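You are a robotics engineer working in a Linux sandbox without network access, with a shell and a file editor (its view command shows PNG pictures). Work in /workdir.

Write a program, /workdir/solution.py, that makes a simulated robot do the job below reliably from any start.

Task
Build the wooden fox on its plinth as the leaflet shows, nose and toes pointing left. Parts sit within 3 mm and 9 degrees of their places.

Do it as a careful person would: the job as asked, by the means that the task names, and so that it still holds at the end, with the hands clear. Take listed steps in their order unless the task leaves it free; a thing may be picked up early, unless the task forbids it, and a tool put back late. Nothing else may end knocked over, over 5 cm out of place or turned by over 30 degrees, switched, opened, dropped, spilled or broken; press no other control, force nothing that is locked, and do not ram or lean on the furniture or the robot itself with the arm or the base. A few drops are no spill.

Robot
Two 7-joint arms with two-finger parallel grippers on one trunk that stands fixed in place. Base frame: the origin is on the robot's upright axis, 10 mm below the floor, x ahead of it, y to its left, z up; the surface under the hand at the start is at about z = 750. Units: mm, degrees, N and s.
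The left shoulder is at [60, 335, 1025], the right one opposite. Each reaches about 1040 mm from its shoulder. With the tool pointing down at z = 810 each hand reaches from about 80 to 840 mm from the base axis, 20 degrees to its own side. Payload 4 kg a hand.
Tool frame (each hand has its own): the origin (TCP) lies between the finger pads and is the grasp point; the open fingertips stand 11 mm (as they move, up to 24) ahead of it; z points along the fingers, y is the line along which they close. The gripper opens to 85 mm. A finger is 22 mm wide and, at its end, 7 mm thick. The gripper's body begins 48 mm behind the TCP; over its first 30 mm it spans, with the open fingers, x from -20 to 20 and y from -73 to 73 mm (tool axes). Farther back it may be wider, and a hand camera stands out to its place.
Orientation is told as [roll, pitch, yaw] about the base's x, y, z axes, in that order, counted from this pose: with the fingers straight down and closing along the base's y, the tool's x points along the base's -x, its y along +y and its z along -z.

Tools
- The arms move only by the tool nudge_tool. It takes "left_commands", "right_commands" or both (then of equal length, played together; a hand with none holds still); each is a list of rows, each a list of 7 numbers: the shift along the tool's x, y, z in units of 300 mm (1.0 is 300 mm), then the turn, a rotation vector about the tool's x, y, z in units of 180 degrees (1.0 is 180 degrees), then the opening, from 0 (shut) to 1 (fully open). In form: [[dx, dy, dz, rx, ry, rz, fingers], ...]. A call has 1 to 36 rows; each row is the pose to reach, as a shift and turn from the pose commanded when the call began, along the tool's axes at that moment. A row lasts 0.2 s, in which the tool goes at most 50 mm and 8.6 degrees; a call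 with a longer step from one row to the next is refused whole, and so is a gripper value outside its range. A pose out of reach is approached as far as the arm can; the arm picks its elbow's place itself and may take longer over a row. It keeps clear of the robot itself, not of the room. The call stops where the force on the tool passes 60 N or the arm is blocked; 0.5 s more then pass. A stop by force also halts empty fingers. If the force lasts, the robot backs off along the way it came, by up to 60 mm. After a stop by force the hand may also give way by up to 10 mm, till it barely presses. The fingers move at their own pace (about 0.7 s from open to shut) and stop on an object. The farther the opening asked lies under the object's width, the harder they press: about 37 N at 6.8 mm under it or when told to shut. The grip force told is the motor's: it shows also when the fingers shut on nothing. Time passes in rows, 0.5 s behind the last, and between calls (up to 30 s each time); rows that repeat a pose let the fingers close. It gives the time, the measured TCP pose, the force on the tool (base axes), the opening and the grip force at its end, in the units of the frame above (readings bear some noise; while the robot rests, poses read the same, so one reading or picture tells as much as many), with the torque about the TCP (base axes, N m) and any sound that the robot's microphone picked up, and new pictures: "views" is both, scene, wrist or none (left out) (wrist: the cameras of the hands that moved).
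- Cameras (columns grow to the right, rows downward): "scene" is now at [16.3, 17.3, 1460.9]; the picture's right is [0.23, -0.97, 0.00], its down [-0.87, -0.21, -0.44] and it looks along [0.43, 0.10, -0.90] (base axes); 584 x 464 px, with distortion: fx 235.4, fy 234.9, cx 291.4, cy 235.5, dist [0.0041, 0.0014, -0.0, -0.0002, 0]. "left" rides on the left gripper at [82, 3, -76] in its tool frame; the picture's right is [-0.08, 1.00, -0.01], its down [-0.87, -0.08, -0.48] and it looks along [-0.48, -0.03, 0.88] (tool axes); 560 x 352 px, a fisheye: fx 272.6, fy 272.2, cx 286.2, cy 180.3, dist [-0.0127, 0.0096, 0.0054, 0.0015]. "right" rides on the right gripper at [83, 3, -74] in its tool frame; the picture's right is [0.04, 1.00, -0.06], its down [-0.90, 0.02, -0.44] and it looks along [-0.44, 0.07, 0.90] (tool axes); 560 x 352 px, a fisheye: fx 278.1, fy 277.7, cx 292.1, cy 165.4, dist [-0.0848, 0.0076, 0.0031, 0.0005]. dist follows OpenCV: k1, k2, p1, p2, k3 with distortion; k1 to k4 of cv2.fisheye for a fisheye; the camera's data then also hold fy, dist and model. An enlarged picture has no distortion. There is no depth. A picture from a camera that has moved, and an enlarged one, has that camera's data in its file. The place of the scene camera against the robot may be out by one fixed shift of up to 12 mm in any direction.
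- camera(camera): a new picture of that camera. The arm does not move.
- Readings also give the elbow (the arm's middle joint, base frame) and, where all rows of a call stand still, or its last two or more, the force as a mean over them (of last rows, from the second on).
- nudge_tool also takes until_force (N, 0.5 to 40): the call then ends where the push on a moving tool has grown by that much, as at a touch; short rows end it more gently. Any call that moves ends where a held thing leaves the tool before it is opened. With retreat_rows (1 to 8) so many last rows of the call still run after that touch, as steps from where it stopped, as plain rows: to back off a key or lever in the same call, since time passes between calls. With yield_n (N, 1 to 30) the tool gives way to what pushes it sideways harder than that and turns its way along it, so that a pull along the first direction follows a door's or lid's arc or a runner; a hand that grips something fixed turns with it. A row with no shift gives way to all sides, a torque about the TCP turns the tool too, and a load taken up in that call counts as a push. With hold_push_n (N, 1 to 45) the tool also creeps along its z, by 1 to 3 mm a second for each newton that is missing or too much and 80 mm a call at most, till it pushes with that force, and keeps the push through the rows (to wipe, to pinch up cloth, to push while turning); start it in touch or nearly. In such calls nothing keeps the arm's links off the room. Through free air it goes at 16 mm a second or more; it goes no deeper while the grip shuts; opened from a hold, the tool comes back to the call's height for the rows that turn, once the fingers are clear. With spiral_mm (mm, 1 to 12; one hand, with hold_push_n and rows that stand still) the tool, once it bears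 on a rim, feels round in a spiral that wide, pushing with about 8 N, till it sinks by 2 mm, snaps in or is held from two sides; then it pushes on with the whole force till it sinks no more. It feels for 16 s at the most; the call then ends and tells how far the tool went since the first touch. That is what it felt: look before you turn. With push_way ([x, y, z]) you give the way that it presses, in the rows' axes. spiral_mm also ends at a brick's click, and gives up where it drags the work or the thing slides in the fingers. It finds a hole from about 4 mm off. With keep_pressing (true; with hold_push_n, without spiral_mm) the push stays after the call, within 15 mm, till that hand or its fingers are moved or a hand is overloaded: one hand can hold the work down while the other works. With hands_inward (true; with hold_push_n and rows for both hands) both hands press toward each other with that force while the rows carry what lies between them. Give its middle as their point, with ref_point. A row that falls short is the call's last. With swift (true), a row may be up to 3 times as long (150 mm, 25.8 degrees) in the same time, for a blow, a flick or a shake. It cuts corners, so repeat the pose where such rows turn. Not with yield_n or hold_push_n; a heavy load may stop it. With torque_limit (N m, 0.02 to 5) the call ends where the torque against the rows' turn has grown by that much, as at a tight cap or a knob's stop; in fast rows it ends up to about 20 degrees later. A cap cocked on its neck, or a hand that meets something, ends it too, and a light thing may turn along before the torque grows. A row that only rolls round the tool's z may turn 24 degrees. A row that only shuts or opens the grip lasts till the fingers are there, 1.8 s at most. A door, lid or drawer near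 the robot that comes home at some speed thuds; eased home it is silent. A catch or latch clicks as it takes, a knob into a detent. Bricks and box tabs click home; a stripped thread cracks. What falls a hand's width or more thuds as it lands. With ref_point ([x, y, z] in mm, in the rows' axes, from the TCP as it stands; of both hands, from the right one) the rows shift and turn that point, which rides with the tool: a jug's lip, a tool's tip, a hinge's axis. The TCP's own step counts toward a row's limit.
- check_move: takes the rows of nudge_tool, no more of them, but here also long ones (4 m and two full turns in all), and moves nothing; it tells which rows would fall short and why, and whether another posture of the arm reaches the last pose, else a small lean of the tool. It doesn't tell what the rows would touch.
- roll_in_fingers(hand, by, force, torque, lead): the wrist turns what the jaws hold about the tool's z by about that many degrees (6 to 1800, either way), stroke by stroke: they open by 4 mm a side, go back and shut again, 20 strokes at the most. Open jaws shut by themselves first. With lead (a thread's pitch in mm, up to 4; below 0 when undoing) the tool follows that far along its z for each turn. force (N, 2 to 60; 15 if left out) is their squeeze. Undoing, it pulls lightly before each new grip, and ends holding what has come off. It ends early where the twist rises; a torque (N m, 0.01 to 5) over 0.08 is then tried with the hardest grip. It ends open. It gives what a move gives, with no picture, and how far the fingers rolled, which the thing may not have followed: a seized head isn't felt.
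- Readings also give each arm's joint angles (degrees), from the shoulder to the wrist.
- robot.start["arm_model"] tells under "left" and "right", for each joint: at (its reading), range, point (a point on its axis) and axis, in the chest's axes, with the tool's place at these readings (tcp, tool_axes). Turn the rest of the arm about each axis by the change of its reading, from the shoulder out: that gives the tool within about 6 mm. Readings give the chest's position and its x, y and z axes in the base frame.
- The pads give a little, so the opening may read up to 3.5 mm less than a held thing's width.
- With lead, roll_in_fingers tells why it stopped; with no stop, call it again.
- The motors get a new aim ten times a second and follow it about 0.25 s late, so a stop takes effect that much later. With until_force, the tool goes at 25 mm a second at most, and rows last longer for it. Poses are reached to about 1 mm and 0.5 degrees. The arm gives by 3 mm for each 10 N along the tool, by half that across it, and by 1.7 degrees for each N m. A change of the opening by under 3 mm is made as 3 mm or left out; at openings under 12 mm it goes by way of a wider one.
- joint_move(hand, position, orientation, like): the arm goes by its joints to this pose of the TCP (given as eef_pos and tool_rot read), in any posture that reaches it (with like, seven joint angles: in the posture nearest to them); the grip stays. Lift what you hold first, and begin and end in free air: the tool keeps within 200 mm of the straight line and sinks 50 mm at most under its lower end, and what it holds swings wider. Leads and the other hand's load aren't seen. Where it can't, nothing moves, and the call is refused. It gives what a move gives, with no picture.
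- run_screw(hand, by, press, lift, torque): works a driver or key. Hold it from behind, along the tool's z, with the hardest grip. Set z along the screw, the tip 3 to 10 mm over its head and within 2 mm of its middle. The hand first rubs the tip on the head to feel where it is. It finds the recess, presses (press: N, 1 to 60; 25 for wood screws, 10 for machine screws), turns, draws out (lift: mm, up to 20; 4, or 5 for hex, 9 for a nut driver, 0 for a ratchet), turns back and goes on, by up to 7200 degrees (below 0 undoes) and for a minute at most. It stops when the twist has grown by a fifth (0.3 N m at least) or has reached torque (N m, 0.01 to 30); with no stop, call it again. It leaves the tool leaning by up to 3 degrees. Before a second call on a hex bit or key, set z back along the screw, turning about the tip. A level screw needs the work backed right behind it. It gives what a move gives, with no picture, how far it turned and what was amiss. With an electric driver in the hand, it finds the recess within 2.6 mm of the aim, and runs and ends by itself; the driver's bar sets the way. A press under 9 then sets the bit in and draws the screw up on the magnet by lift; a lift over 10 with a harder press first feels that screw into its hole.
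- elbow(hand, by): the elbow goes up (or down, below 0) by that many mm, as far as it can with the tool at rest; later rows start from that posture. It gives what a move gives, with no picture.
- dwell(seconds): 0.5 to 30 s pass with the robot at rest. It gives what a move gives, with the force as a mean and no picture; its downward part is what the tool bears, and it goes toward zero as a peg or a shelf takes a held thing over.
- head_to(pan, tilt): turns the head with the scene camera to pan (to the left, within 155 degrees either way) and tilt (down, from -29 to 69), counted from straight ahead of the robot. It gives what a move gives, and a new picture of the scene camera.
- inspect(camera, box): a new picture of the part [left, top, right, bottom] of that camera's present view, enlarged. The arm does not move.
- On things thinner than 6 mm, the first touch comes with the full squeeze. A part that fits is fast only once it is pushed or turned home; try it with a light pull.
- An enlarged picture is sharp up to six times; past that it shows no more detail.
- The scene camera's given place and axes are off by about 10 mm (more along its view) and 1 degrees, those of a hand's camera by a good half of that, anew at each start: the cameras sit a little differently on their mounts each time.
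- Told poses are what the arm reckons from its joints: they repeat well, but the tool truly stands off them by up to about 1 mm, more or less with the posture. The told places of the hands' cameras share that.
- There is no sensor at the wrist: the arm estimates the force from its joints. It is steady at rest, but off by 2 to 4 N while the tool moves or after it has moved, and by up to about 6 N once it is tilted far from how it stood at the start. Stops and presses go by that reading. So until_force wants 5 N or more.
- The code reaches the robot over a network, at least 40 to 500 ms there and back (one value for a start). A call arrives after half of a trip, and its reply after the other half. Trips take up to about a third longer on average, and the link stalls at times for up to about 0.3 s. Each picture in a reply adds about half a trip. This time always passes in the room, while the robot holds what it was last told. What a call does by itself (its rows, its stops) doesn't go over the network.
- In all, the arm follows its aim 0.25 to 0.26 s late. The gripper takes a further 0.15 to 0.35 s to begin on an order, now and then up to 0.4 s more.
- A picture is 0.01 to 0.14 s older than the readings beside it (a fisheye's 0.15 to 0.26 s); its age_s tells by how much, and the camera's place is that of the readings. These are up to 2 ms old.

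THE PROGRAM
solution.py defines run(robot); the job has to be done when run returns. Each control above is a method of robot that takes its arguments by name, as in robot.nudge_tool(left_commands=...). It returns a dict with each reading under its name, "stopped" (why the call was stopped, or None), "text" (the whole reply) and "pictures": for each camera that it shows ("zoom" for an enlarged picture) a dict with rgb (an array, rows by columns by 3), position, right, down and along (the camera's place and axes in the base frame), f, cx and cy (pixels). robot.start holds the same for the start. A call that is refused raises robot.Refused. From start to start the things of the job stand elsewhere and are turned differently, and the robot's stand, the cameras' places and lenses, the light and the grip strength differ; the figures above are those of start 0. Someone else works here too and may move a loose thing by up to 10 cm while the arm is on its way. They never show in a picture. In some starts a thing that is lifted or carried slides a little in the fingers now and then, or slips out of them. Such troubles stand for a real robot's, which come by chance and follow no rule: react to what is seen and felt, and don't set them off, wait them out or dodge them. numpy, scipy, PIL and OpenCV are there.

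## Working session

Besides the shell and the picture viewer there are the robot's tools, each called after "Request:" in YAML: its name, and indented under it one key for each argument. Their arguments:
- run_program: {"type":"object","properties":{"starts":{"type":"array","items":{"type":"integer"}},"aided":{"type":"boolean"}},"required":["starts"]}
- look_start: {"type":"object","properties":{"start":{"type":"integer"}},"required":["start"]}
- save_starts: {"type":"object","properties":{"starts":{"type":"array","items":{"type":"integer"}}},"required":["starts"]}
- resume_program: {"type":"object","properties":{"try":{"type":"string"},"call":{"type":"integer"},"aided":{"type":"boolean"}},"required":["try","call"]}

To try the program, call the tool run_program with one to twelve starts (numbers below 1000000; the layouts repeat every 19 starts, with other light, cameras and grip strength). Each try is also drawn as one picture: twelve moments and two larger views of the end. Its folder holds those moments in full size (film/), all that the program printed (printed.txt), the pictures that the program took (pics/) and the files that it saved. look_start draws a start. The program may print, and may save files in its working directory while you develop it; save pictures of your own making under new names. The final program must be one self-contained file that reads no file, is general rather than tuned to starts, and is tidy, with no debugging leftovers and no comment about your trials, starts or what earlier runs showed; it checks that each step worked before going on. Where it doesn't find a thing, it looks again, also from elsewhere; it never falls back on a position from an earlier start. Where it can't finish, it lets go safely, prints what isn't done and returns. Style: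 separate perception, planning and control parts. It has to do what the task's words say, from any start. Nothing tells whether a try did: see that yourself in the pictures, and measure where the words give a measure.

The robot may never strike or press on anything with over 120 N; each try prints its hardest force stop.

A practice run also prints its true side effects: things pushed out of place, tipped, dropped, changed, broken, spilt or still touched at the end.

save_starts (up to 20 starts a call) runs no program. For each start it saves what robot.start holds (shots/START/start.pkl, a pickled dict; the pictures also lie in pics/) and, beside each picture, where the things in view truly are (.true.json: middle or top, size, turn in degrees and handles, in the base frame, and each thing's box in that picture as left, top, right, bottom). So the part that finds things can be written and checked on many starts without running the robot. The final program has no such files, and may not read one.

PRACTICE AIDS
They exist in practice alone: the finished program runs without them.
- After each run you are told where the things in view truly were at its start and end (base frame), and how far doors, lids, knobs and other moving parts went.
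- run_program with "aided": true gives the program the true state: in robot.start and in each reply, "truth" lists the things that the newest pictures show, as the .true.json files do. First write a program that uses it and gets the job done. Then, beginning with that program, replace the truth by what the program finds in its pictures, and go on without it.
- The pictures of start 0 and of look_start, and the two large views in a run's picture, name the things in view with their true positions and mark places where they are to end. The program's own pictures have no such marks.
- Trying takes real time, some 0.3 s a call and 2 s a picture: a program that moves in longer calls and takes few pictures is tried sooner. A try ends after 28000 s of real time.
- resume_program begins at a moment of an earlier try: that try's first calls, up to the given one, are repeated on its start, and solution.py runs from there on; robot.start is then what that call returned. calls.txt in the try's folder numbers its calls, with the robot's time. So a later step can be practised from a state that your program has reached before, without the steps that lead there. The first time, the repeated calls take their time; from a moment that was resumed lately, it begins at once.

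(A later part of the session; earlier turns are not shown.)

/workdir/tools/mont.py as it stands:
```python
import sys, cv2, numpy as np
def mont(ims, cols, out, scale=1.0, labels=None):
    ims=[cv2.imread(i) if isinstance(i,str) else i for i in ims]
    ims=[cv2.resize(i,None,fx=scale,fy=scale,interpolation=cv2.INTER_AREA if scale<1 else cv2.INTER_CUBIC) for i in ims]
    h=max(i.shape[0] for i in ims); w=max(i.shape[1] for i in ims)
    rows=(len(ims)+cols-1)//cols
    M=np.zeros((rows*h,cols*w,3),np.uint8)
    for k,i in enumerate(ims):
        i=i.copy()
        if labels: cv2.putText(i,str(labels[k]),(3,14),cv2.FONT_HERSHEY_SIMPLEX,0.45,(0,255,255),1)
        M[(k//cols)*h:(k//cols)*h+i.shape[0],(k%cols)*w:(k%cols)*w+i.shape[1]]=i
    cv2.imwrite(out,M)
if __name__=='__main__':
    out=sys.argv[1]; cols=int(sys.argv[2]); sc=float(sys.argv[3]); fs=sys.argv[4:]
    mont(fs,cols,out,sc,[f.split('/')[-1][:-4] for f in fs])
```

```bash
cd /workdir && cat src/30_kinematics.py src/31_planner.py
```

```text
# ======================================================================================
# Planning
# ======================================================================================

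class Kinematics:
    """An arm as shoulder, elbow and wrist, with the elbow held as high as it goes."""

    def __init__(self, start, side):
        model = start["arm_model"][side]
        chest = pose(np.array(start["chest axes"]).T, start["chest position"])
        self.shoulder, elbow, wrist = apply(chest, model["point"])[1::2]
        self.upper = norm(elbow - self.shoulder)
        self.fore = norm(wrist - elbow)
        self.hand = norm(apply(chest, model["tcp"]) - wrist)
        self.span = self.upper + self.fore - 4
        hinge = np.array(model["tool_axes"]) @ model["axis"][5]
        self.roll_sign = np.sign(np.dot(model["tool_axes"][2], model["axis"][6]))
        self.roll_zero = self.roll_sign * model["at"][6] + np.degrees(np.arctan2(hinge[1], hinge[0]))

    def wrist(self, tool):
        return tool[:3, 3] - self.hand * tool[:3, 2]

    def stretch(self, tool):
        return norm(self.wrist(tool) - self.shoulder)

    def elbow(self, tool):
        line = unit(self.wrist(tool) - self.shoulder)
        length = np.clip(self.stretch(tool), 150, self.span)
        along = (self.upper ** 2 - self.fore ** 2 + length ** 2) / (2 * length)
        rise = np.sqrt(self.upper ** 2 - along ** 2)
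        return self.shoulder + along * line + rise * unit(Z - line[2] * line)

    def wrist_angles(self, tool):
        """The last three joints: twist of the forearm, bend of the wrist, roll of the hand."""
        elbow = self.elbow(tool)
        forearm = unit(self.wrist(tool) - elbow)
        hinge = np.cross(forearm, tool[:3, 2])
        roll = self.roll_zero - np.degrees(np.arctan2(hinge @ tool[:3, 1], hinge @ tool[:3, 0]))
        return (angle_between(hinge, np.cross(elbow - self.shoulder, forearm)),
                angle_between(forearm, tool[:3, 2]), (roll + 180) % 360 - 180)

    def reaches(self, tool):
        """Whether the arm gets there within its joints' ranges, clear of the trunk and the other arm."""
        twisted, bend, roll = self.wrist_angles(tool)
        ahead, aside, _ = self.wrist(tool)
        return (270 < self.stretch(tool) < self.span and twisted < 120 and 30 < bend < 114 and abs(roll) < 168
                and ahead > 170 and aside * np.sign(self.shoulder[1]) > -185)

    def eased(self, tool, pivot=None):
        """The pose leaned about the pivot, or else its TCP, just enough to come within reach."""
        pivot = tool[:3, 3] if pivot is None else pivot
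        axis = np.cross(pivot - self.shoulder, Z) * (1 if self.stretch(tool) > 400 else -1)
        for lean in range(0, 41, 2):
            leaned = pose(turn(axis, lean), pivot) @ shift(-pivot) @ tool
            if 265 < self.stretch(leaned) < self.span and self.wrist_angles(leaned)[1] < 114:
                return leaned
        return tool

    def rolled(self, tool, roll):
        """The pose turned about its z so that the last joint reads the given angle."""
        return tool @ pose(turn(Z, roll - self.wrist_angles(tool)[2]))

    def sweep(self, start, goal, start_roll):
        """Poses along the line from start to goal that turn the way the last joint allows."""
        first, last = self.wrist_angles(start)[2], self.wrist_angles(goal)[2]
        first += 360 * round((start_roll - first) / 360)
        end = pose(turn_between(start[:3, 2], goal[:3, 2]) @ start[:3, :3], goal[:3, 3])
        distance, lean = gap(start, end)
        count = int(max(distance / 42, lean / 6, abs(last - first) / 15)) + 1
        return [self.rolled(self.eased(blend(start, end, s)), first + s * (last - first))
                for s in np.arange(1, count + 1) / count]


@dataclass(frozen=True)
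class Step:
    """A part's place in the plinth's frame at nominal size, and the steps that it stands on."""
    name: str
    position: tuple
    supports: tuple = ()


def leaflet():
    """The steps in the leaflet's order."""
    def on(supports, name, x, y=0):
        below = supports[0].position[2] + np.max(KIT[supports[0].name].corners, axis=0)[2]
        return Step(name, (x, y, below), tuple(supports))

    paws = [Step("paw", (x, y, np.max(PLINTH.corners, axis=0)[2])) for x in (0, 80) for y in (18, -18)]
    legs = [on([paw], "thigh" if paw.position[0] else "foreleg", *paw.position[:2]) for paw in paws]
    chest, haunch = on(legs[:2], "chest", 0), on(legs[2:], "haunch", 80)
    back = on([chest, haunch], "back", 42)
    neck = on([chest], "neck", -10)
    head = on([neck], "head", -14)
    ears = [on([head], "ear", -15, y) for y in (13, -13)]
    tail = on([haunch], "tail", 90)
    return [*paws, *legs, chest, haunch, back, neck, head, *ears, tail, on([tail], "tip", 100)]


class World:
    """What is known of the work: the bench, the parts that are built in and the loose ones."""

    def __init__(self, bench):
        self.bench = bench
        self.scale = bench.plinth.shape.scale
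        self.shapes = {name: Shape(name, design, self.scale) for name, design in KIT.items()}
        self.built, self.loose = {}, []

    @property
    def fixed(self):
        return [self.bench.plinth, *self.built.values()]

    def others(self, *things):
        return [other for other in self.fixed + self.loose if other not in things]

    def drawn(self, step):
        """The step's part where the leaflet has it."""
        return Thing(self.shapes[step.name], self.bench.plinth.pose @ shift(np.array(step.position) * self.scale))

    def note(self, found):
        """Takes newly seen loose parts in, in place of those that were thought to lie there."""
        def apart(a, b):
            return a.solids[0].distance(b.centre) > 3 and b.solids[0].distance(a.centre) > 3

        for thing in found:
            self.loose = [other for other in self.loose if apart(thing, other)] + [thing]

    def forget(self, thing):
        self.loose = [other for other in self.loose if other is not thing]

    def seat(self, step, supports):
        """Where the step's part comes to sit on its supports as they were seen."""
        offsets = [np.subtract(step.position, below.position) for below in step.supports] or [np.array(step.position)]
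        places = [thing.pose @ shift(offset * self.scale) for thing, offset in zip(supports, offsets)]
        if len(places) == 1:
            return levelled(places[0])
        drawn = self.drawn(step).pose
        tenons = [min((solid.corners[:8:2].mean(axis=0) for solid in thing.solids[1:]),
                      key=lambda foot: norm(foot - drawn[:3, 3])) for thing in supports]
        askew = turn_between(drawn[:3, :3] @ (offsets[0] - offsets[1]), (tenons[1] - tenons[0]) * [1, 1, 0])
        return pose(askew @ drawn[:3, :3], np.mean(tenons, axis=0))


@dataclass
class Grasp:
    """The tool's pose in the part's frame, the part's width there, and how good a hold it is."""
    tool: np.ndarray
    width: float
    merit: float
    flush: bool = False


@dataclass
class Plan:
    """Which arm takes which part how, and the free place for it unless it goes into the fox."""
    side: str
    thing: Thing
    grasp: Grasp
    opening: float
    place: np.ndarray = None


# Where the fingertips hold each upright part (x, z), and how far along x they may give way.
# The back and the tip narrow upward, so they are held flush with their bottom faces.
HOLDS = {"paw": (-1, 11, 5), "foreleg": (0, 15, 5), "thigh": (-1, 15, 7), "chest": (4, 3, 12),
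         "haunch": (-4, 3, 12), "back": (0, 0, 10), "neck": (-3, 3, 4), "head": (0, 5, 4),
         "ear": (0, 1.5, 0), "tail": (6, 12, 4), "tip": (1, 0, 3)}


def building_grasps(shape):
    """Grasps from above with which the part can be set into the fox, the best first."""
    x, z, leeway = np.array(HOLDS[shape.name]) * shape.scale
    lengthwise = shape.name == "ear"
    width = np.ptp(shape.corners[:, 0 if lengthwise else 1])
    grasps = []
    for yaw, aside, lean in product((0, 180), {0, -leeway, leeway}, (0, -10, 10, -20, 20)):
        rotation = turn(Z, yaw + 90 * lengthwise) @ turn(Y, lean) @ FINGERS_DOWN
        tips = pose(rotation, [x + aside, 0, z + 7 * np.sin(np.radians(abs(lean)))])
        grasps.append(Grasp(tips @ shift(-fingertip(width) * Z), width, -abs(lean) / 4 - 2 * bool(aside), z == 0))
    return sorted(grasps, key=lambda grasp: -grasp.merit)


def pinch(thing, tips):
    """The grasp that closing the fingers at this pose of their tips gives, or None if it won't hold."""
    points = apply(inv(tips) @ thing.pose, thing.shape.skin)
    beyond = np.max([abs(points[:, 0]) - 10, points[:, 2] + 1.5, -points[:, 2] - 36], axis=0)
    between, around = points[beyond < 0], points[beyond < 3]
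    if len(between) < 30:
        return None
    low, high = between[:, 1].min(), between[:, 1].max()
    one, other = between[between[:, 1] < low + 0.4][:, ::2], between[between[:, 1] > high - 0.4][:, ::2]
    skew = cdist(one, other).min() / (high - low)
    wedge = (np.ptp(around[:, 1]) - (high - low)) / 3
    if skew > 0.15 or wedge > 0.25 or not 12 < high - low < 78:
        return None
    spread = min(np.ptp(one, axis=0).max(), np.ptp(other, axis=0).max(), 12)
    overhang = norm(apply(inv(tips), thing.centre)[::2] - (one.mean(axis=0) + other.mean(axis=0)) / 2)
    tool = inv(thing.pose) @ tips @ shift([0, (low + high) / 2, -fingertip(high - low)])
    return Grasp(tool, high - low, spread / 3 - 25 * skew - 15 * wedge - overhang / 6)


def moving_grasps(thing):
    """Grasps that hold the part however it lies, the best first."""
    axis = thing.pose[:3, 0 if abs(thing.pose[2, 2]) > 0.8 else 2]
    heading = np.degrees(np.arctan2(axis[1], axis[0]))
    bottom = thing.corners[:, 2].min() + 1.5
    grasps = []
    for quarter, askew, lean, aside, height in product(
            range(4), (0, -12, 12, 45), (0, -15, -30, 30, 60), (0, -5, 5, -10, 10),
            {bottom, max(bottom, thing.centre[2] - 6)}):
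        yaw = turn(Z, heading + 90 * quarter + askew)
        tips = np.r_[thing.centre[:2], height + 10 * np.sin(np.radians(abs(lean)))] + yaw[:, 0] * aside
        grasp = pinch(thing, pose(yaw @ turn(Y, lean) @ FINGERS_DOWN, tips))
        if grasp:
            grasp.merit -= abs(aside) / 10 + abs(lean) / 60 + bool(askew)
            grasps.append(grasp)
    return sorted(grasps, key=lambda grasp: -grasp.merit)


class Planner:
    STEEPEST_LEAN = 66

    def __init__(self, world, arms):
        self.world, self.bench, self.arms = world, world.bench, arms

    def clearance(self, tool, opening, things):
        """The least distance, up to 10, between the things and the hand on its way in to this pose."""
        solids = hand_solids(round(opening))
        corners = apply(tool, np.vstack([solid.corners for solid in solids]))
        above = corners[:, 2] - self.bench.ground(corners, 1)
        pads = 2 * len(solids[0].corners)
        past_front_edge = apply(inv(self.bench.frame), corners)[:, 0] < self.bench.low[0]
        if (above[:pads].min() < -2.5 or above[pads:].min() < 2
                or (self.bench.beyond_table(corners[~past_front_edge]) > -5).any()):
            return -10
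        near = [thing for thing in things if norm(thing.centre - tool[:3, 3]) < 250 + thing.shape.radius]
        if not near:
            return 10
        points = np.vstack([apply(inv(tool) @ thing.pose, thing.shape.skin[::2]) for thing in near])
        points = np.vstack([points, points + 25 * Z, points + 50 * Z])
        least = 10
        for solid in solids:
            close = ((points > solid.corners.min(axis=0) - 10) & (points < solid.corners.max(axis=0) + 10)).all(axis=1)
            least = solid.distance(points[close]).min(initial=least)
        return least

    def room(self, thing, grasp, others):
        """The free space round the open fingers at a grasp, and the opening that gives most."""
        best = (-np.inf, 0)
        for spare in (7, 4.5, 2.5):
            opening = min(grasp.width + 2 * spare, 85)
            if best[0] < spare:
                best = max(best, (min(self.clearance(thing.pose @ grasp.tool, opening, others), spare), opening))
        return best

    def ways_in(self, step):
        """The arms and grasps with which the step's part can be set into its place."""
        drawn = self.world.drawn(step)
        return [(side, grasp) for grasp in building_grasps(drawn.shape) for side, arm in self.arms.items()
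                if arm.reaches(drawn.pose @ grasp.tool) and arm.reaches(shift(14 * Z) @ drawn.pose @ grasp.tool)
                and self.clearance(shift(Z) @ drawn.pose @ grasp.tool, grasp.width + 5, self.world.fixed) > 0]

    def building(self, thing, step, others):
        """The best plan for taking the part straight to its place in the fox, or None."""
        if thing.tilt > 35:
            return None
        options = []
        for side, grasp in self.ways_in(step):
            arm = self.arms[side]
            if arm.reaches(thing.pose @ grasp.tool):
                room, opening = self.room(thing, grasp, others)
                strain = ramp(arm.stretch(self.world.drawn(step).pose @ grasp.tool), arm.span - 100, arm.span) ** 2
                merit = grasp.merit + min(room, 5) - 1.5 * strain - arm.stretch(thing.pose @ grasp.tool) / 500
                if room > 1.5:
                    options.append((merit, Plan(side, thing, grasp, opening)))
        return max(options, key=lambda option: option[0])[1] if options else None

    def moving(self, thing, rests, takers, others, least_room=1.5):
        """A plan for laying the part, in one of the rests, at a free place within the takers' reach."""
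        grasps = (building_grasps(thing.shape) if thing.tilt < 35 else []) + moving_grasps(thing)
        spots, tried = self._free_spots(thing, takers), 0
        for rest, grasp in product(rests, grasps):
            laid = self._laid(thing.shape, rest, grasp)
            sides = [side for side, arm in self.arms.items() if laid is not None and arm.reaches(thing.pose @ grasp.tool)]
            room, opening = self.room(thing, grasp, others) if sides else (-np.inf, 0)
            if room < least_room or self.clearance(thing.pose @ grasp.tool, opening, [thing]) < 1:
                continue
            for side in sorted(sides, key=lambda side: side not in takers):
                place = self._free_place(self.arms[side], thing, laid, grasp, spots)
                if place is not None:
                    return Plan(side, thing, grasp, opening, place)
            tried += 1
            if tried > 12:
                break
        return None

    def _laid(self, shape, rest, grasp):
        """The part's pose over the origin in which this grasp can let it settle into the rest, or None."""
        pointing = rest @ grasp.tool[:3, 2]
        excess = max(angle_between(pointing, -Z) - self.STEEPEST_LEAN, 0)
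        axis = np.cross(pointing, -Z)
        corners = (shape.corners - shape.centre) @ rest.T
        sole = corners[corners[:, 2] < corners[:, 2].min() + 0.3]
        tipped = sole @ turn(axis, 1.7 * excess).T @ unit(np.cross(axis, Z))
        if excess > 28 or (excess and not tipped.min() < 0 < tipped.max()):
            return None
        rotation = turn(axis, excess) @ rest
        laid = pose(rotation, -((shape.corners - shape.centre) @ rotation[2]).min() * Z) @ shift(-shape.centre)
        hand = np.vstack([solid.corners for solid in hand_solids(round(grasp.width))])
        return laid if apply(laid @ grasp.tool, hand)[:, 2].min() > (-0.5 if grasp.flush else 0.8) else None

    def _free_spots(self, thing, takers, most=10):
        """Roomy places on the board, well apart, the best first."""
        half = self.bench.half - 45
        xs, ys = np.mgrid[-half[0]:half[0]:12, -half[1]:half[1]:12].reshape(2, -1)
        spots = apply(self.bench.frame, np.c_[xs, ys, 0 * xs])
        taken = np.vstack([apply(other.pose, other.shape.edge_points[::5]) for other in self.world.others(thing)])
        room = cdist(spots[:, :2], taken[:, :2]).min(axis=1) - thing.shape.radius
        handy = np.zeros(len(spots), bool)
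        for side in takers:
            shoulder = self.arms[side].shoulder
            distance = norm((spots - shoulder)[:, :2], axis=1)
            handy |= (distance > 310) & (distance < 690) & (spots[:, 1] * np.sign(shoulder[1]) > -150)
        merit = np.minimum(room, 60) - norm(spots - thing.centre, axis=1) / 30 - abs(spots[:, 1]) / 20
        chosen = []
        for k in np.argsort(-merit):
            if handy[k] and room[k] > 8 and len(chosen) < most and all(norm(spots[k] - spot) > 50 for spot in chosen):
                chosen.append(spots[k])
        return chosen

    def _free_place(self, arm, thing, laid, grasp, spots):
        def effort(place):
            twisted, bend, roll = arm.wrist_angles(place @ grasp.tool)
            return twisted / 2 + abs(bend - 70) + abs(roll - first_roll) / 6 + max(abs(roll) - 120, 0)

        first_roll = arm.wrist_angles(thing.pose @ grasp.tool)[2]
        for spot in spots:
            places = [pose(turn(Z, yaw), spot) @ laid for yaw in range(0, 360, 20)]
            for place in sorted((place for place in places if arm.reaches(place @ grasp.tool)), key=effort):
                if self.clearance(place @ grasp.tool, min(grasp.width + 14, 85), self.world.others(thing)) > 6:
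                    return place
        return None

    def next_move(self, thing, step):
        """What to do first to get this part built in: take it there, stand it up, bring it
        within reach or into the open, or clear a neighbour away. None if nothing helps."""
        takers = {side for side, _ in self.ways_in(step)}
        better = sorted((rest for rest in thing.shape.rests if angle_between(rest[:, 2], Z) < max(thing.tilt - 45, 1)),
                        key=lambda rest: -rest[2, 2])

        def as_it_lies(part):
            return [max(part.shape.rests, key=lambda rest: rest[2] @ part.pose[2, :3])]

        def own_move(others, least_room=1.5):
            return (self.building(thing, step, others) or self.moving(thing, better, takers, others, least_room)
                    or self.moving(thing, as_it_lies(thing), takers, others, least_room))

        plan = own_move(self.world.others(thing))
        neighbours = sorted((other for other in self.world.loose if 0 < norm(other.centre - thing.centre) < 110),
                            key=lambda other: norm(other.centre - thing.centre) - other.shape.radius)
        for other in neighbours:
            plan = plan or self.moving(other, as_it_lies(other), self.arms, self.world.others(other))
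        return plan or own_move(self.world.others(thing), least_room=-2)

    def lookout(self, side, point, distance, rotation, mount, slant=12):
        """A tool pose from which the hand's camera looks at the point from nearly above."""
        sight = turn(Y, -slant) @ Z
        return self.arms[side].eased(pose(rotation, point - rotation @ (mount + distance * sight)), point)

    def headroom(self, tool, opening, load=None):
        """How far the hand and its load, a solid in the tool's frame, are above all that is near them."""
        things = self.world.others()
        circles = np.array([[*thing.centre[:2], thing.shape.radius + 22, thing.corners[:, 2].max()] for thing in things])
        least = np.inf
        for solid in hand_solids(round(opening)) + ([load] if load else []):
            corners = apply(tool, solid.corners)
            middle = corners[:, :2].mean(axis=0)
            near = norm(circles[:, :2] - middle, axis=1) < circles[:, 2] + norm(corners[:, :2] - middle, axis=1).max()
            least = min(least, corners[:, 2].min() - circles[near, 3].max(initial=self.bench.height + 50 * self.world.scale))
        return least

    def route(self, side, start, roll, goal, opening, load=None):
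        """Poses that lead up, across above everything on the bench, and down to the goal."""
        arm, height = self.arms[side], min(start[2, 3], goal[2, 3])
        for _ in range(5):
            up, down = (arm.eased(shift(max(height - end[2, 3], 0) * Z) @ end) for end in (start, goal))
            across = [up] + arm.sweep(up, down, roll)
            wanted = [tool[2, 3] + 12 - self.headroom(tool, opening, load) for tool in across]
            if all(tool[2, 3] > least - 1 for tool, least in zip(across, wanted)):
                break
            height = max(wanted)
        return across + [arm.eased(goal)]
```

```bash
cd /workdir && cat src/40_control.py tools/dev.py; cat solution.py | tail -80; ls tools tmp runs
```

```text
# ======================================================================================
# Control
# ======================================================================================

class Rig:
    """The link to the robot; it keeps the newest readings."""

    def __init__(self, robot):
        self.robot = robot
        self.readings = robot.start

    def call(self, control, **arguments):
        try:
            reply = getattr(self.robot, control)(**arguments)
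        except self.robot.Refused as refusal:
            raise Trouble(f"{control} was refused: {refusal}") from refusal
        if "left_eef_pos" in reply:
            self.readings = reply
        return reply

    def picture(self, camera):
        return self.call("camera", camera=camera)["pictures"][camera]

    def zoom(self, camera, frame, points, covers):
        """An enlarged view of the points by the camera that now stands at this frame."""
        box = camera.box_around(apply(inv(frame), points))
        if box is None:
            raise Trouble(f"the {camera.name} camera does not face the place")
        return View(self.call("inspect", camera=camera.name, box=box)["pictures"]["zoom"], camera, covers)


class Arm:
    def __init__(self, rig, side):
        self.rig, self.side = rig, side
        self.kinematics = Kinematics(rig.robot.start, side)
        self.camera = Camera(side, rig.picture(side))
        self.told_mount = inv(self.tool) @ told_frame(self.camera.lens)
        self.opening = min(self.width, 85)
        self.aim, self.free_moves = self.tool, 1

    def reading(self, name):
        return self.rig.readings[f"{self.side}_{name}"]

    @property
    def tool(self):
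        rotation = Rotation.from_euler("xyz", self.reading("tool_rot"), degrees=True)
        return pose(rotation.as_matrix() @ FINGERS_DOWN, self.reading("eef_pos"))

    @property
    def width(self):
        return self.reading("width")

    @property
    def roll(self):
        return self.kinematics.roll_sign * self.reading("joint angles")[6]

    @property
    def mount(self):
        return self.told_mount @ self.camera.correction

    @property
    def solids(self):
        return [solid.at(self.tool) for solid in hand_solids(round(self.width + 1))]

    def look(self, points):
        return self.rig.zoom(self.camera, self.tool @ self.mount, points, self.solids[:6])

    def follow(self, path, step=48, swing=8, rest=0, **options):
        """Goes through the poses in straight lines. Returns why it ended early, or None."""
        path = list(path)
        if swing > 8.5:
            options["swift"] = True
        while path:
            poses = [self.aim]
            while path and len(poses) <= 36 - rest:
                distance, angle = gap(poses[-1], path[0])
                count = int(max(distance / step, angle / swing)) + 1
                poses.append(path.pop(0) if count == 1 else blend(poses[-1], path[0], 1 / count))
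            rows = [[*(untwist(inv(self.aim) @ tool) / [300, 300, 300, 180, 180, 180]).tolist(), self.opening / 85]
                    for tool in poses[1:] + poses[-1:] * rest]
            stopped = self.rig.call("nudge_tool", **{f"{self.side}_commands": rows}, **options)["stopped"]
            distance, angle = gap(self.tool, poses[-1])
            if stopped or distance > 5 or angle > 3:
                self.aim, self.free_moves = self.tool, 0
                return stopped or "the arm fell short"
            # Rows count from the commanded pose, which is not told: it is followed by the readings' mean.
            self.free_moves += 1
            self.aim = blend(poses[-1], self.tool, 1 / min(self.free_moves, 5))
        return None

    def go(self, path, **options):
        stopped = self.follow(path, **options)
        if stopped:
            raise Trouble(f"the {self.side} arm did not get through: {stopped}")

    def feel(self, goal, force, step=2):
        """Goes gently toward the goal till it is there or meets that much force."""
        self.follow([goal], step=step, until_force=force)
        self.free_moves = 0

    def set_fingers(self, opening):
        self.opening = float(np.clip(opening, 0, 85))
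        self.follow([self.aim], rest=1)

    def raise_elbow(self, slack=70):
        if self.kinematics.elbow(self.tool)[2] - self.reading("elbow")[2] > slack:
            self.rig.call("elbow", hand=self.side, by=200)

    def park(self):
        """Takes the hand up to its own side, out of the way of the other arm and the scene camera."""
        kinematics = self.kinematics
        home = kinematics.rolled(pose(FINGERS_DOWN, kinematics.shoulder + [410, 0, 55]), np.clip(self.roll, -130, 130))
        if gap(self.tool, home)[0] > 20:
            up = kinematics.eased(shift(max(home[2, 3] - 80 - self.tool[2, 3], 0) * Z) @ self.tool)
            if self.follow([up] + kinematics.sweep(up, home, self.roll), swing=20):
                self.unwind(kinematics.rolled(home, 0))
            self.raise_elbow(30)

    def unwind(self, tool):
        """Goes by the joints to the pose, with the elbow up and the wrist amid its range."""
        angles = Rotation.from_matrix(tool[:3, :3] @ FINGERS_DOWN).as_euler("xyz", degrees=True)
        self.rig.call("joint_move", hand=self.side, position=tool[:3, 3].tolist(), orientation=angles.tolist(),
                      like=[0, 15, 0, 85, 0, 80, 0])
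        self.aim, self.free_moves = self.tool, 0

"""loads src/ as one namespace for offline work"""
import glob,sys,pickle,time,json
sys.path.insert(0,'/workdir/tools')
from mont import mont
for _f in sorted(glob.glob('/workdir/src/*.py')): exec(compile(open(_f).read(),_f,'exec'))
np.set_printoptions(precision=2,suppress=True,linewidth=200)
def draw(view,things,others=(),gamma=0.7,text=True,r=8):
    im=np.ascontiguousarray((255*(view.rgb[...,::-1].clip(0,255)/255)**gamma).astype(np.uint8))
    for t in things:
        o=Outline(view,t,in_the_way(view.covers+solids_of([x for x in others if x is not t]),t,view.eye))
        for q in o.pixels: cv2.circle(im,(int(q[0]*8),int(q[1]*8)),r,(0,255,0),-1,cv2.LINE_AA,3)
        if text and len(o.pixels): cv2.putText(im,f'{t.shape.name} {t.match:.2f}',(int(o.pixels[:,0].min()),max(30,int(o.pixels[:,1].min())-4)),0,0.55,(255,0,255),2)
    return im

    def reading(self, name):
        return self.rig.readings[f"{self.side}_{name}"]

    @property
    def tool(self):
        rotation = Rotation.from_euler("xyz", self.reading("tool_rot"), degrees=True)
        return pose(rotation.as_matrix() @ FINGERS_DOWN, self.reading("eef_pos"))

    @property
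    def width(self):
        return self.reading("width")

    @property
    def roll(self):
        return self.reading("joint angles")[6]

    def follow(self, path, step=48, swing=20, rest=0, **options):
        """Goes through the poses in straight lines. Returns why it was stopped, or None."""
        path = list(path)
        while path:
            start = self.tool
            poses = [start]
            while path and len(poses) <= 36 - rest:
                distance, angle = gap(poses[-1], path[0])
                count = int(max(distance / step, angle / swing)) + 1
                poses.append(path.pop(0) if count == 1 else blend(poses[-1], path[0], 1 / count))
            rows = [[*(untwist(inv(start) @ p) / [300, 300, 300, 180, 180, 180]).tolist(), self.opening / 85]
                    for p in poses[1:] + poses[-1:] * rest]
            if swing > 8.5:
                options["swift"] = True
            reply = self.rig.call("nudge_tool", **{f"{self.side}_commands": rows}, **options)
            if reply["stopped"] or gap(self.tool, poses[-1])[0] > 25:
                return reply["stopped"] or "fell short"
        return None

import pickle,time
def campose(p):
    R=np.array([p['right'],p['down'],p['along']]).T; u,_,v=np.linalg.svd(R); return pose(u@v,p['position'])
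def fish(p,Xc):
    Xc=np.atleast_2d(Xc); r=np.hypot(Xc[:,0],Xc[:,1]); th=np.arctan2(r,Xc[:,2]); k=p['dist']
    d=th*(1+k[0]*th**2+k[1]*th**4+k[2]*th**6+k[3]*th**8)/np.maximum(r,1e-9)
    return np.c_[p['f']*d*Xc[:,0]+p['cx'],p['fy']*d*Xc[:,1]+p['cy']]
def run(robot):
    np.set_printoptions(precision=2,suppress=True,linewidth=200)
    out=open('out.txt','w')
    rig=Rig(robot); arms=[Arm(rig,s) for s in('left','right')]; log=[]
    def go(a,T,tag=''):
        t=rig.readings['time']; w=time.time()
        st=a.follow(a.kinematics.sweep(a.tool,T,a.roll))
        print(tag,a.side,round(rig.readings['time']-t,1),round(time.time()-w,1),untwist(inv(a.kinematics.eased(T))@a.tool),np.round(a.reading('joint angles')),np.round(a.kinematics.wrist_angles(a.tool)),round(a.kinematics.elbow(a.tool)[2]-a.reading('elbow')[2]),a.reading('ft_force'),st,file=out)
    for a in arms:
        a.lens=robot.start['pictures'][a.side]; a.X=inv(a.tool)@campose(a.lens); k=a.kinematics
        a.park=lambda a=a,k=k:k.rolled(pose(FINGERS_DOWN,k.shoulder+[320,0,45]),np.clip(a.roll,-110,110))
        go(a,a.park(),'park'); t=rig.readings['time']; rig.call('elbow',hand=a.side,by=200); print('elbow',rig.readings['time']-t,file=out); go(a,a.park(),'park')
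    r=rig.call('head_to',pan=0,tilt=55); p=r['pictures']['scene']; log.append(dict(tag='wide',pic=p,truth=r.get('truth')))
    C=inv(campose(p))
    for x in (420,650):
        for y in (450,150,-150,-450):
            c=apply(C,[x,y-50,742]); uv=c[:2]/c[2]*p['f']+[p['cx'],p['cy']]; h=p['f']*210/c[2]
            r=rig.call('inspect',camera='scene',box=[int(v) for v in(uv[0]-h,uv[1]-h*.79,uv[0]+h,uv[1]+h*.79)]); log.append(dict(tag='tile',pic=r['pictures']['zoom']))
    P=np.array([565,-62,760.])
    for a in arms:
        k=a.kinematics
        views=[(150,0,0,230,20),(90,0,0,200,20),(90,20,0,220,15),(90,0,20,220,15),(30,0,0,170,20),(0,20,0,220,15),(0,0,-20,220,15),(-30,0,0,280,15),(-90,0,0,200,20),(-90,20,0,220,15),(-150,0,0,170,5),(-150,25,0,200,20)]
        for roll,l1,l2,d,off in views[::1 if a.roll>0 else -1]:
            rad=unit((P-k.shoulder)*[1,1,0]); T=pose(turn(np.cross(rad,Z),l1)@turn(rad,l2)@FINGERS_DOWN,P+[0,0,120])
            for it in range(4):
                T=k.rolled(T,roll); los=np.array([-np.sin(np.radians(off)),0,np.cos(np.radians(off))])
                T[:3,3]=P-T[:3,:3]@(a.X[:3,3]+los*d)
            go(a,T,'view'); a.follow([a.tool],swing=8)
            uv=fish(a.lens,apply(inv(a.tool@a.X),P+np.array([(x,y,0) for x in(-50,50) for y in(-100,100)])))
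            box=np.r_[np.maximum(uv.min(0),0),np.minimum(uv.max(0),[560,352])]
            r=rig.call('inspect',camera=a.side,box=[int(v) for v in box]); log.append(dict(tag='plinth',hand=a.side,tool=a.tool,X=a.X,box=box,pic=r['pictures']['zoom']))
        T=k.rolled(pose(FINGERS_DOWN,P+[0,0,80]),-90); go(a,T,'hover')
        for d in ([0,0,0],[0,0,0],[0,50,0],[0,50,0],[0,50,-10],[0,50,-20],[0,0,0],[0,0,-10],[.5,0,-10],[1,0,-10],[0,0,-10],[0,.5,-10],[0,0,-10]):
            G=shift(d)@T; t=rig.readings['time']; a.follow([G],swing=8,step=25); e1=untwist(inv(G)@a.tool); t=rig.readings['time']-t
            a.follow([a.tool],swing=8); print('small',d,round(t,1),e1,untwist(inv(G)@a.tool),a.reading('ft_force'),file=out)
        go(a,a.park(),'park')
    pickle.dump(log,open('log.pkl','wb')); out.close()
runs:
002_start1
003_start1
005_start6
006_start6
007_start25
008_start25
008_start6
009_start25
010_start25
011_start6

tmp:
a.png
b.png
bench.pkl
f1.py
f2.py
f3.py
g0.py
he.pkl
m_back.pkl
m_chest.pkl
m_ear.pkl
m_foreleg.pkl
m_haunch.pkl
m_head.pkl
m_neck.pkl
m_paw.pkl
m_tail.pkl
m_thigh.pkl
m_tip.pkl
mkbench.py
model25.pkl
model25b.pkl
model6.pkl
model6b.pkl
p1.py
p2.py
t1.py
t2.py
t3.py
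t4.py
t5.py
v1.py

tools:
dev.py
mfit.py
mfit2.py
mont.py
show.py
```

View /workdir/start0/pics/000_scene.png

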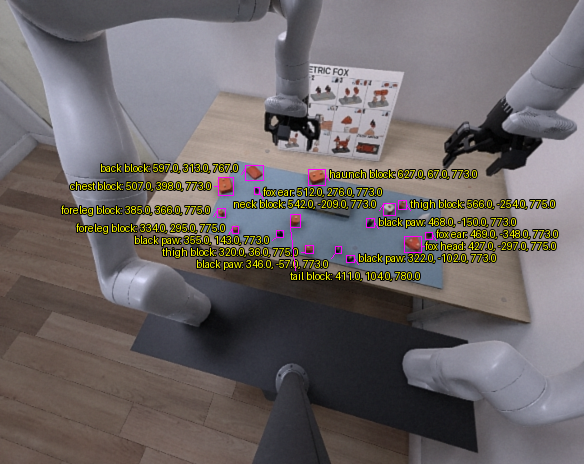

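```bash
cd /workdir && cat tmp/t5.py tmp/t4.py tools/mont.py; ls runs/011_start6; head -c 1500 shots/6/pics/000_scene.true.json
```

```text
import sys; sys.path.insert(0,'/workdir/tools')
from dev import *
L=pickle.load(open('/workdir/runs/011_start6/log.pkl','rb'))
cams={h:Camera(h,None) for h in('scene','left','right')}
V=[View(l['pic'],cams[l.get('hand','scene')]) for l in L[:26]]
b=Bench(V[0]); g=b.find_plinth(V[0]); print(untwist(b.frame),b.half,b.low+b.half,b.high-b.half,untwist(g.pose))
b.adopt_colours(V[9],cams['scene']); b.adopt_colours(V[21],cams['scene']); print([(c.board_warmth,c.table_warmth) for c in cams.values()])
S=[]
for v in [V[3]]+V[9:]:
    f=fit(v,g.unsure(12,2)); print(round(f.match,2),end=' ')
    if f.match>.65: S.append((v,inv(v.frame)@f.pose))
P,s,m=calibrate(S); print(untwist(P),s,[untwist(c.correction) for c in cams.values()]); print(m)
b=Bench(V[0],P[2,3]); shapes=[Shape(n,d,s) for n,d in KIT.items()]; pl=Thing(Shape('plinth',PLINTH,s),P); ims=[]
for v in V[1:9]:
    t0=time.time(); F=Finder(v,shapes,b,[pl]).parts(); print(round(time.time()-t0,1),end=' '); ims.append(draw(v,F+[pl],r=5))
mont(ims,4,'/workdir/tmp/a.png',0.8)
import sys; sys.path.insert(0,'/workdir/tools')
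from dev import *
import os
for i in sorted(map(int,os.listdir('/workdir/shots'))):
    s=pickle.load(open(f'/workdir/shots/{i}/start.pkl','rb')); p=s['pictures']['scene']; c=Camera('scene',p); v=View(p,c); b=Bench(v); t=b.find_plinth(v)
    print(i,untwist(b.frame)[[0,1,5]].round(),b.half.round(),round(c.board_warmth,2),round(c.table_warmth-c.board_warmth,2),apply(inv(b.frame),t.centre)[:2].round())
import sys, cv2, numpy as np
def mont(ims, cols, out, scale=1.0, labels=None):
    ims=[cv2.imread(i) if isinstance(i,str) else i for i in ims]
    ims=[cv2.resize(i,None,fx=scale,fy=scale,interpolation=cv2.INTER_AREA if scale<1 else cv2.INTER_CUBIC) for i in ims]
    h=max(i.shape[0] for i in ims); w=max(i.shape[1] for i in ims)
    rows=(len(ims)+cols-1)//cols
    M=np.zeros((rows*h,cols*w,3),np.uint8)
    for k,i in enumerate(ims):
        i=i.copy()
        if labels: cv2.putText(i,str(labels[k]),(3,14),cv2.FONT_HERSHEY_SIMPLEX,0.45,(0,255,255),1)
        M[(k//cols)*h:(k//cols)*h+i.shape[0],(k%cols)*w:(k%cols)*w+i.shape[1]]=i
    cv2.imwrite(out,M)
if __name__=='__main__':
    out=sys.argv[1]; cols=int(sys.argv[2]); sc=float(sys.argv[3]); fs=sys.argv[4:]
    mont(fs,cols,out,sc,[f.split('/')[-1][:-4] for f in fs])
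calls.txt
film
film.png
log.pkl
out.txt
pics
printed.txt
solution.py
{"time_s": 0.0, "things": [{"name": "black paw", "centre": [409.0, 319.0, 758.0], "size": [26.0, 16.0, 32.0], "yaw": -69.0, "tilt": 0, "foot_top_z": [742.0, 774.0], "box": [149, 265, 159, 276]}, {"name": "black paw", "centre": [426.0, 19.0, 758.0], "size": [26.0, 16.0, 32.0], "yaw": -121.0, "tilt": 0, "foot_top_z": [742.0, 774.0], "box": [254, 255, 264, 264]}, {"name": "black paw", "centre": [390.0, 21.0, 758.0], "size": [26.0, 16.0, 32.0], "yaw": 78.0, "tilt": 0, "foot_top_z": [742.0, 774.0], "box": [253, 266, 264, 275]}, {"name": "black paw", "centre": [416.0, -215.0, 758.0], "size": [26.0, 16.0, 32.0], "yaw": 98.0, "tilt": 0, "foot_top_z": [742.0, 774.0], "box": [334, 253, 344, 263]}, {"name": "foreleg block", "centre": [522.0, 147.0, 760.0], "size": [22.0, 17.0, 36.0], "yaw": 75.0, "tilt": 0, "foot_top_z": [742.0, 778.0], "box": [210, 229, 220, 238]}, {"name": "foreleg block", "centre": [371.0, 318.0, 760.0], "size": [22.0, 17.0, 36.0], "yaw": -75.0, "tilt": 0, "foot_top_z": [742.0, 778.0], "box": [144, 277, 155, 288]}, {"name": "thigh block", "centre": [568.0, -287.0, 760.0], "size": [31.0, 17.0, 36.0], "yaw": -80.0, "tilt": 0, "foot_top_z": [742.0, 778.0], "box": [349, 209, 360, 219]}, {"name": "thigh block", "centre": [391.0, -59.0, 760.0], "size": [31.0, 17.0, 36.0], "yaw": 45.0, "tilt": 0, "foot_top_z": [742.0, 778.0], "box": [281, 261, 291, 274]}, {"name": "chest block", "centre": [373.0, 154.0, 758.0], "size": [70.0, 54.0, 32.0], "yaw": -128.0, "tilt": 0, "foot_top
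```

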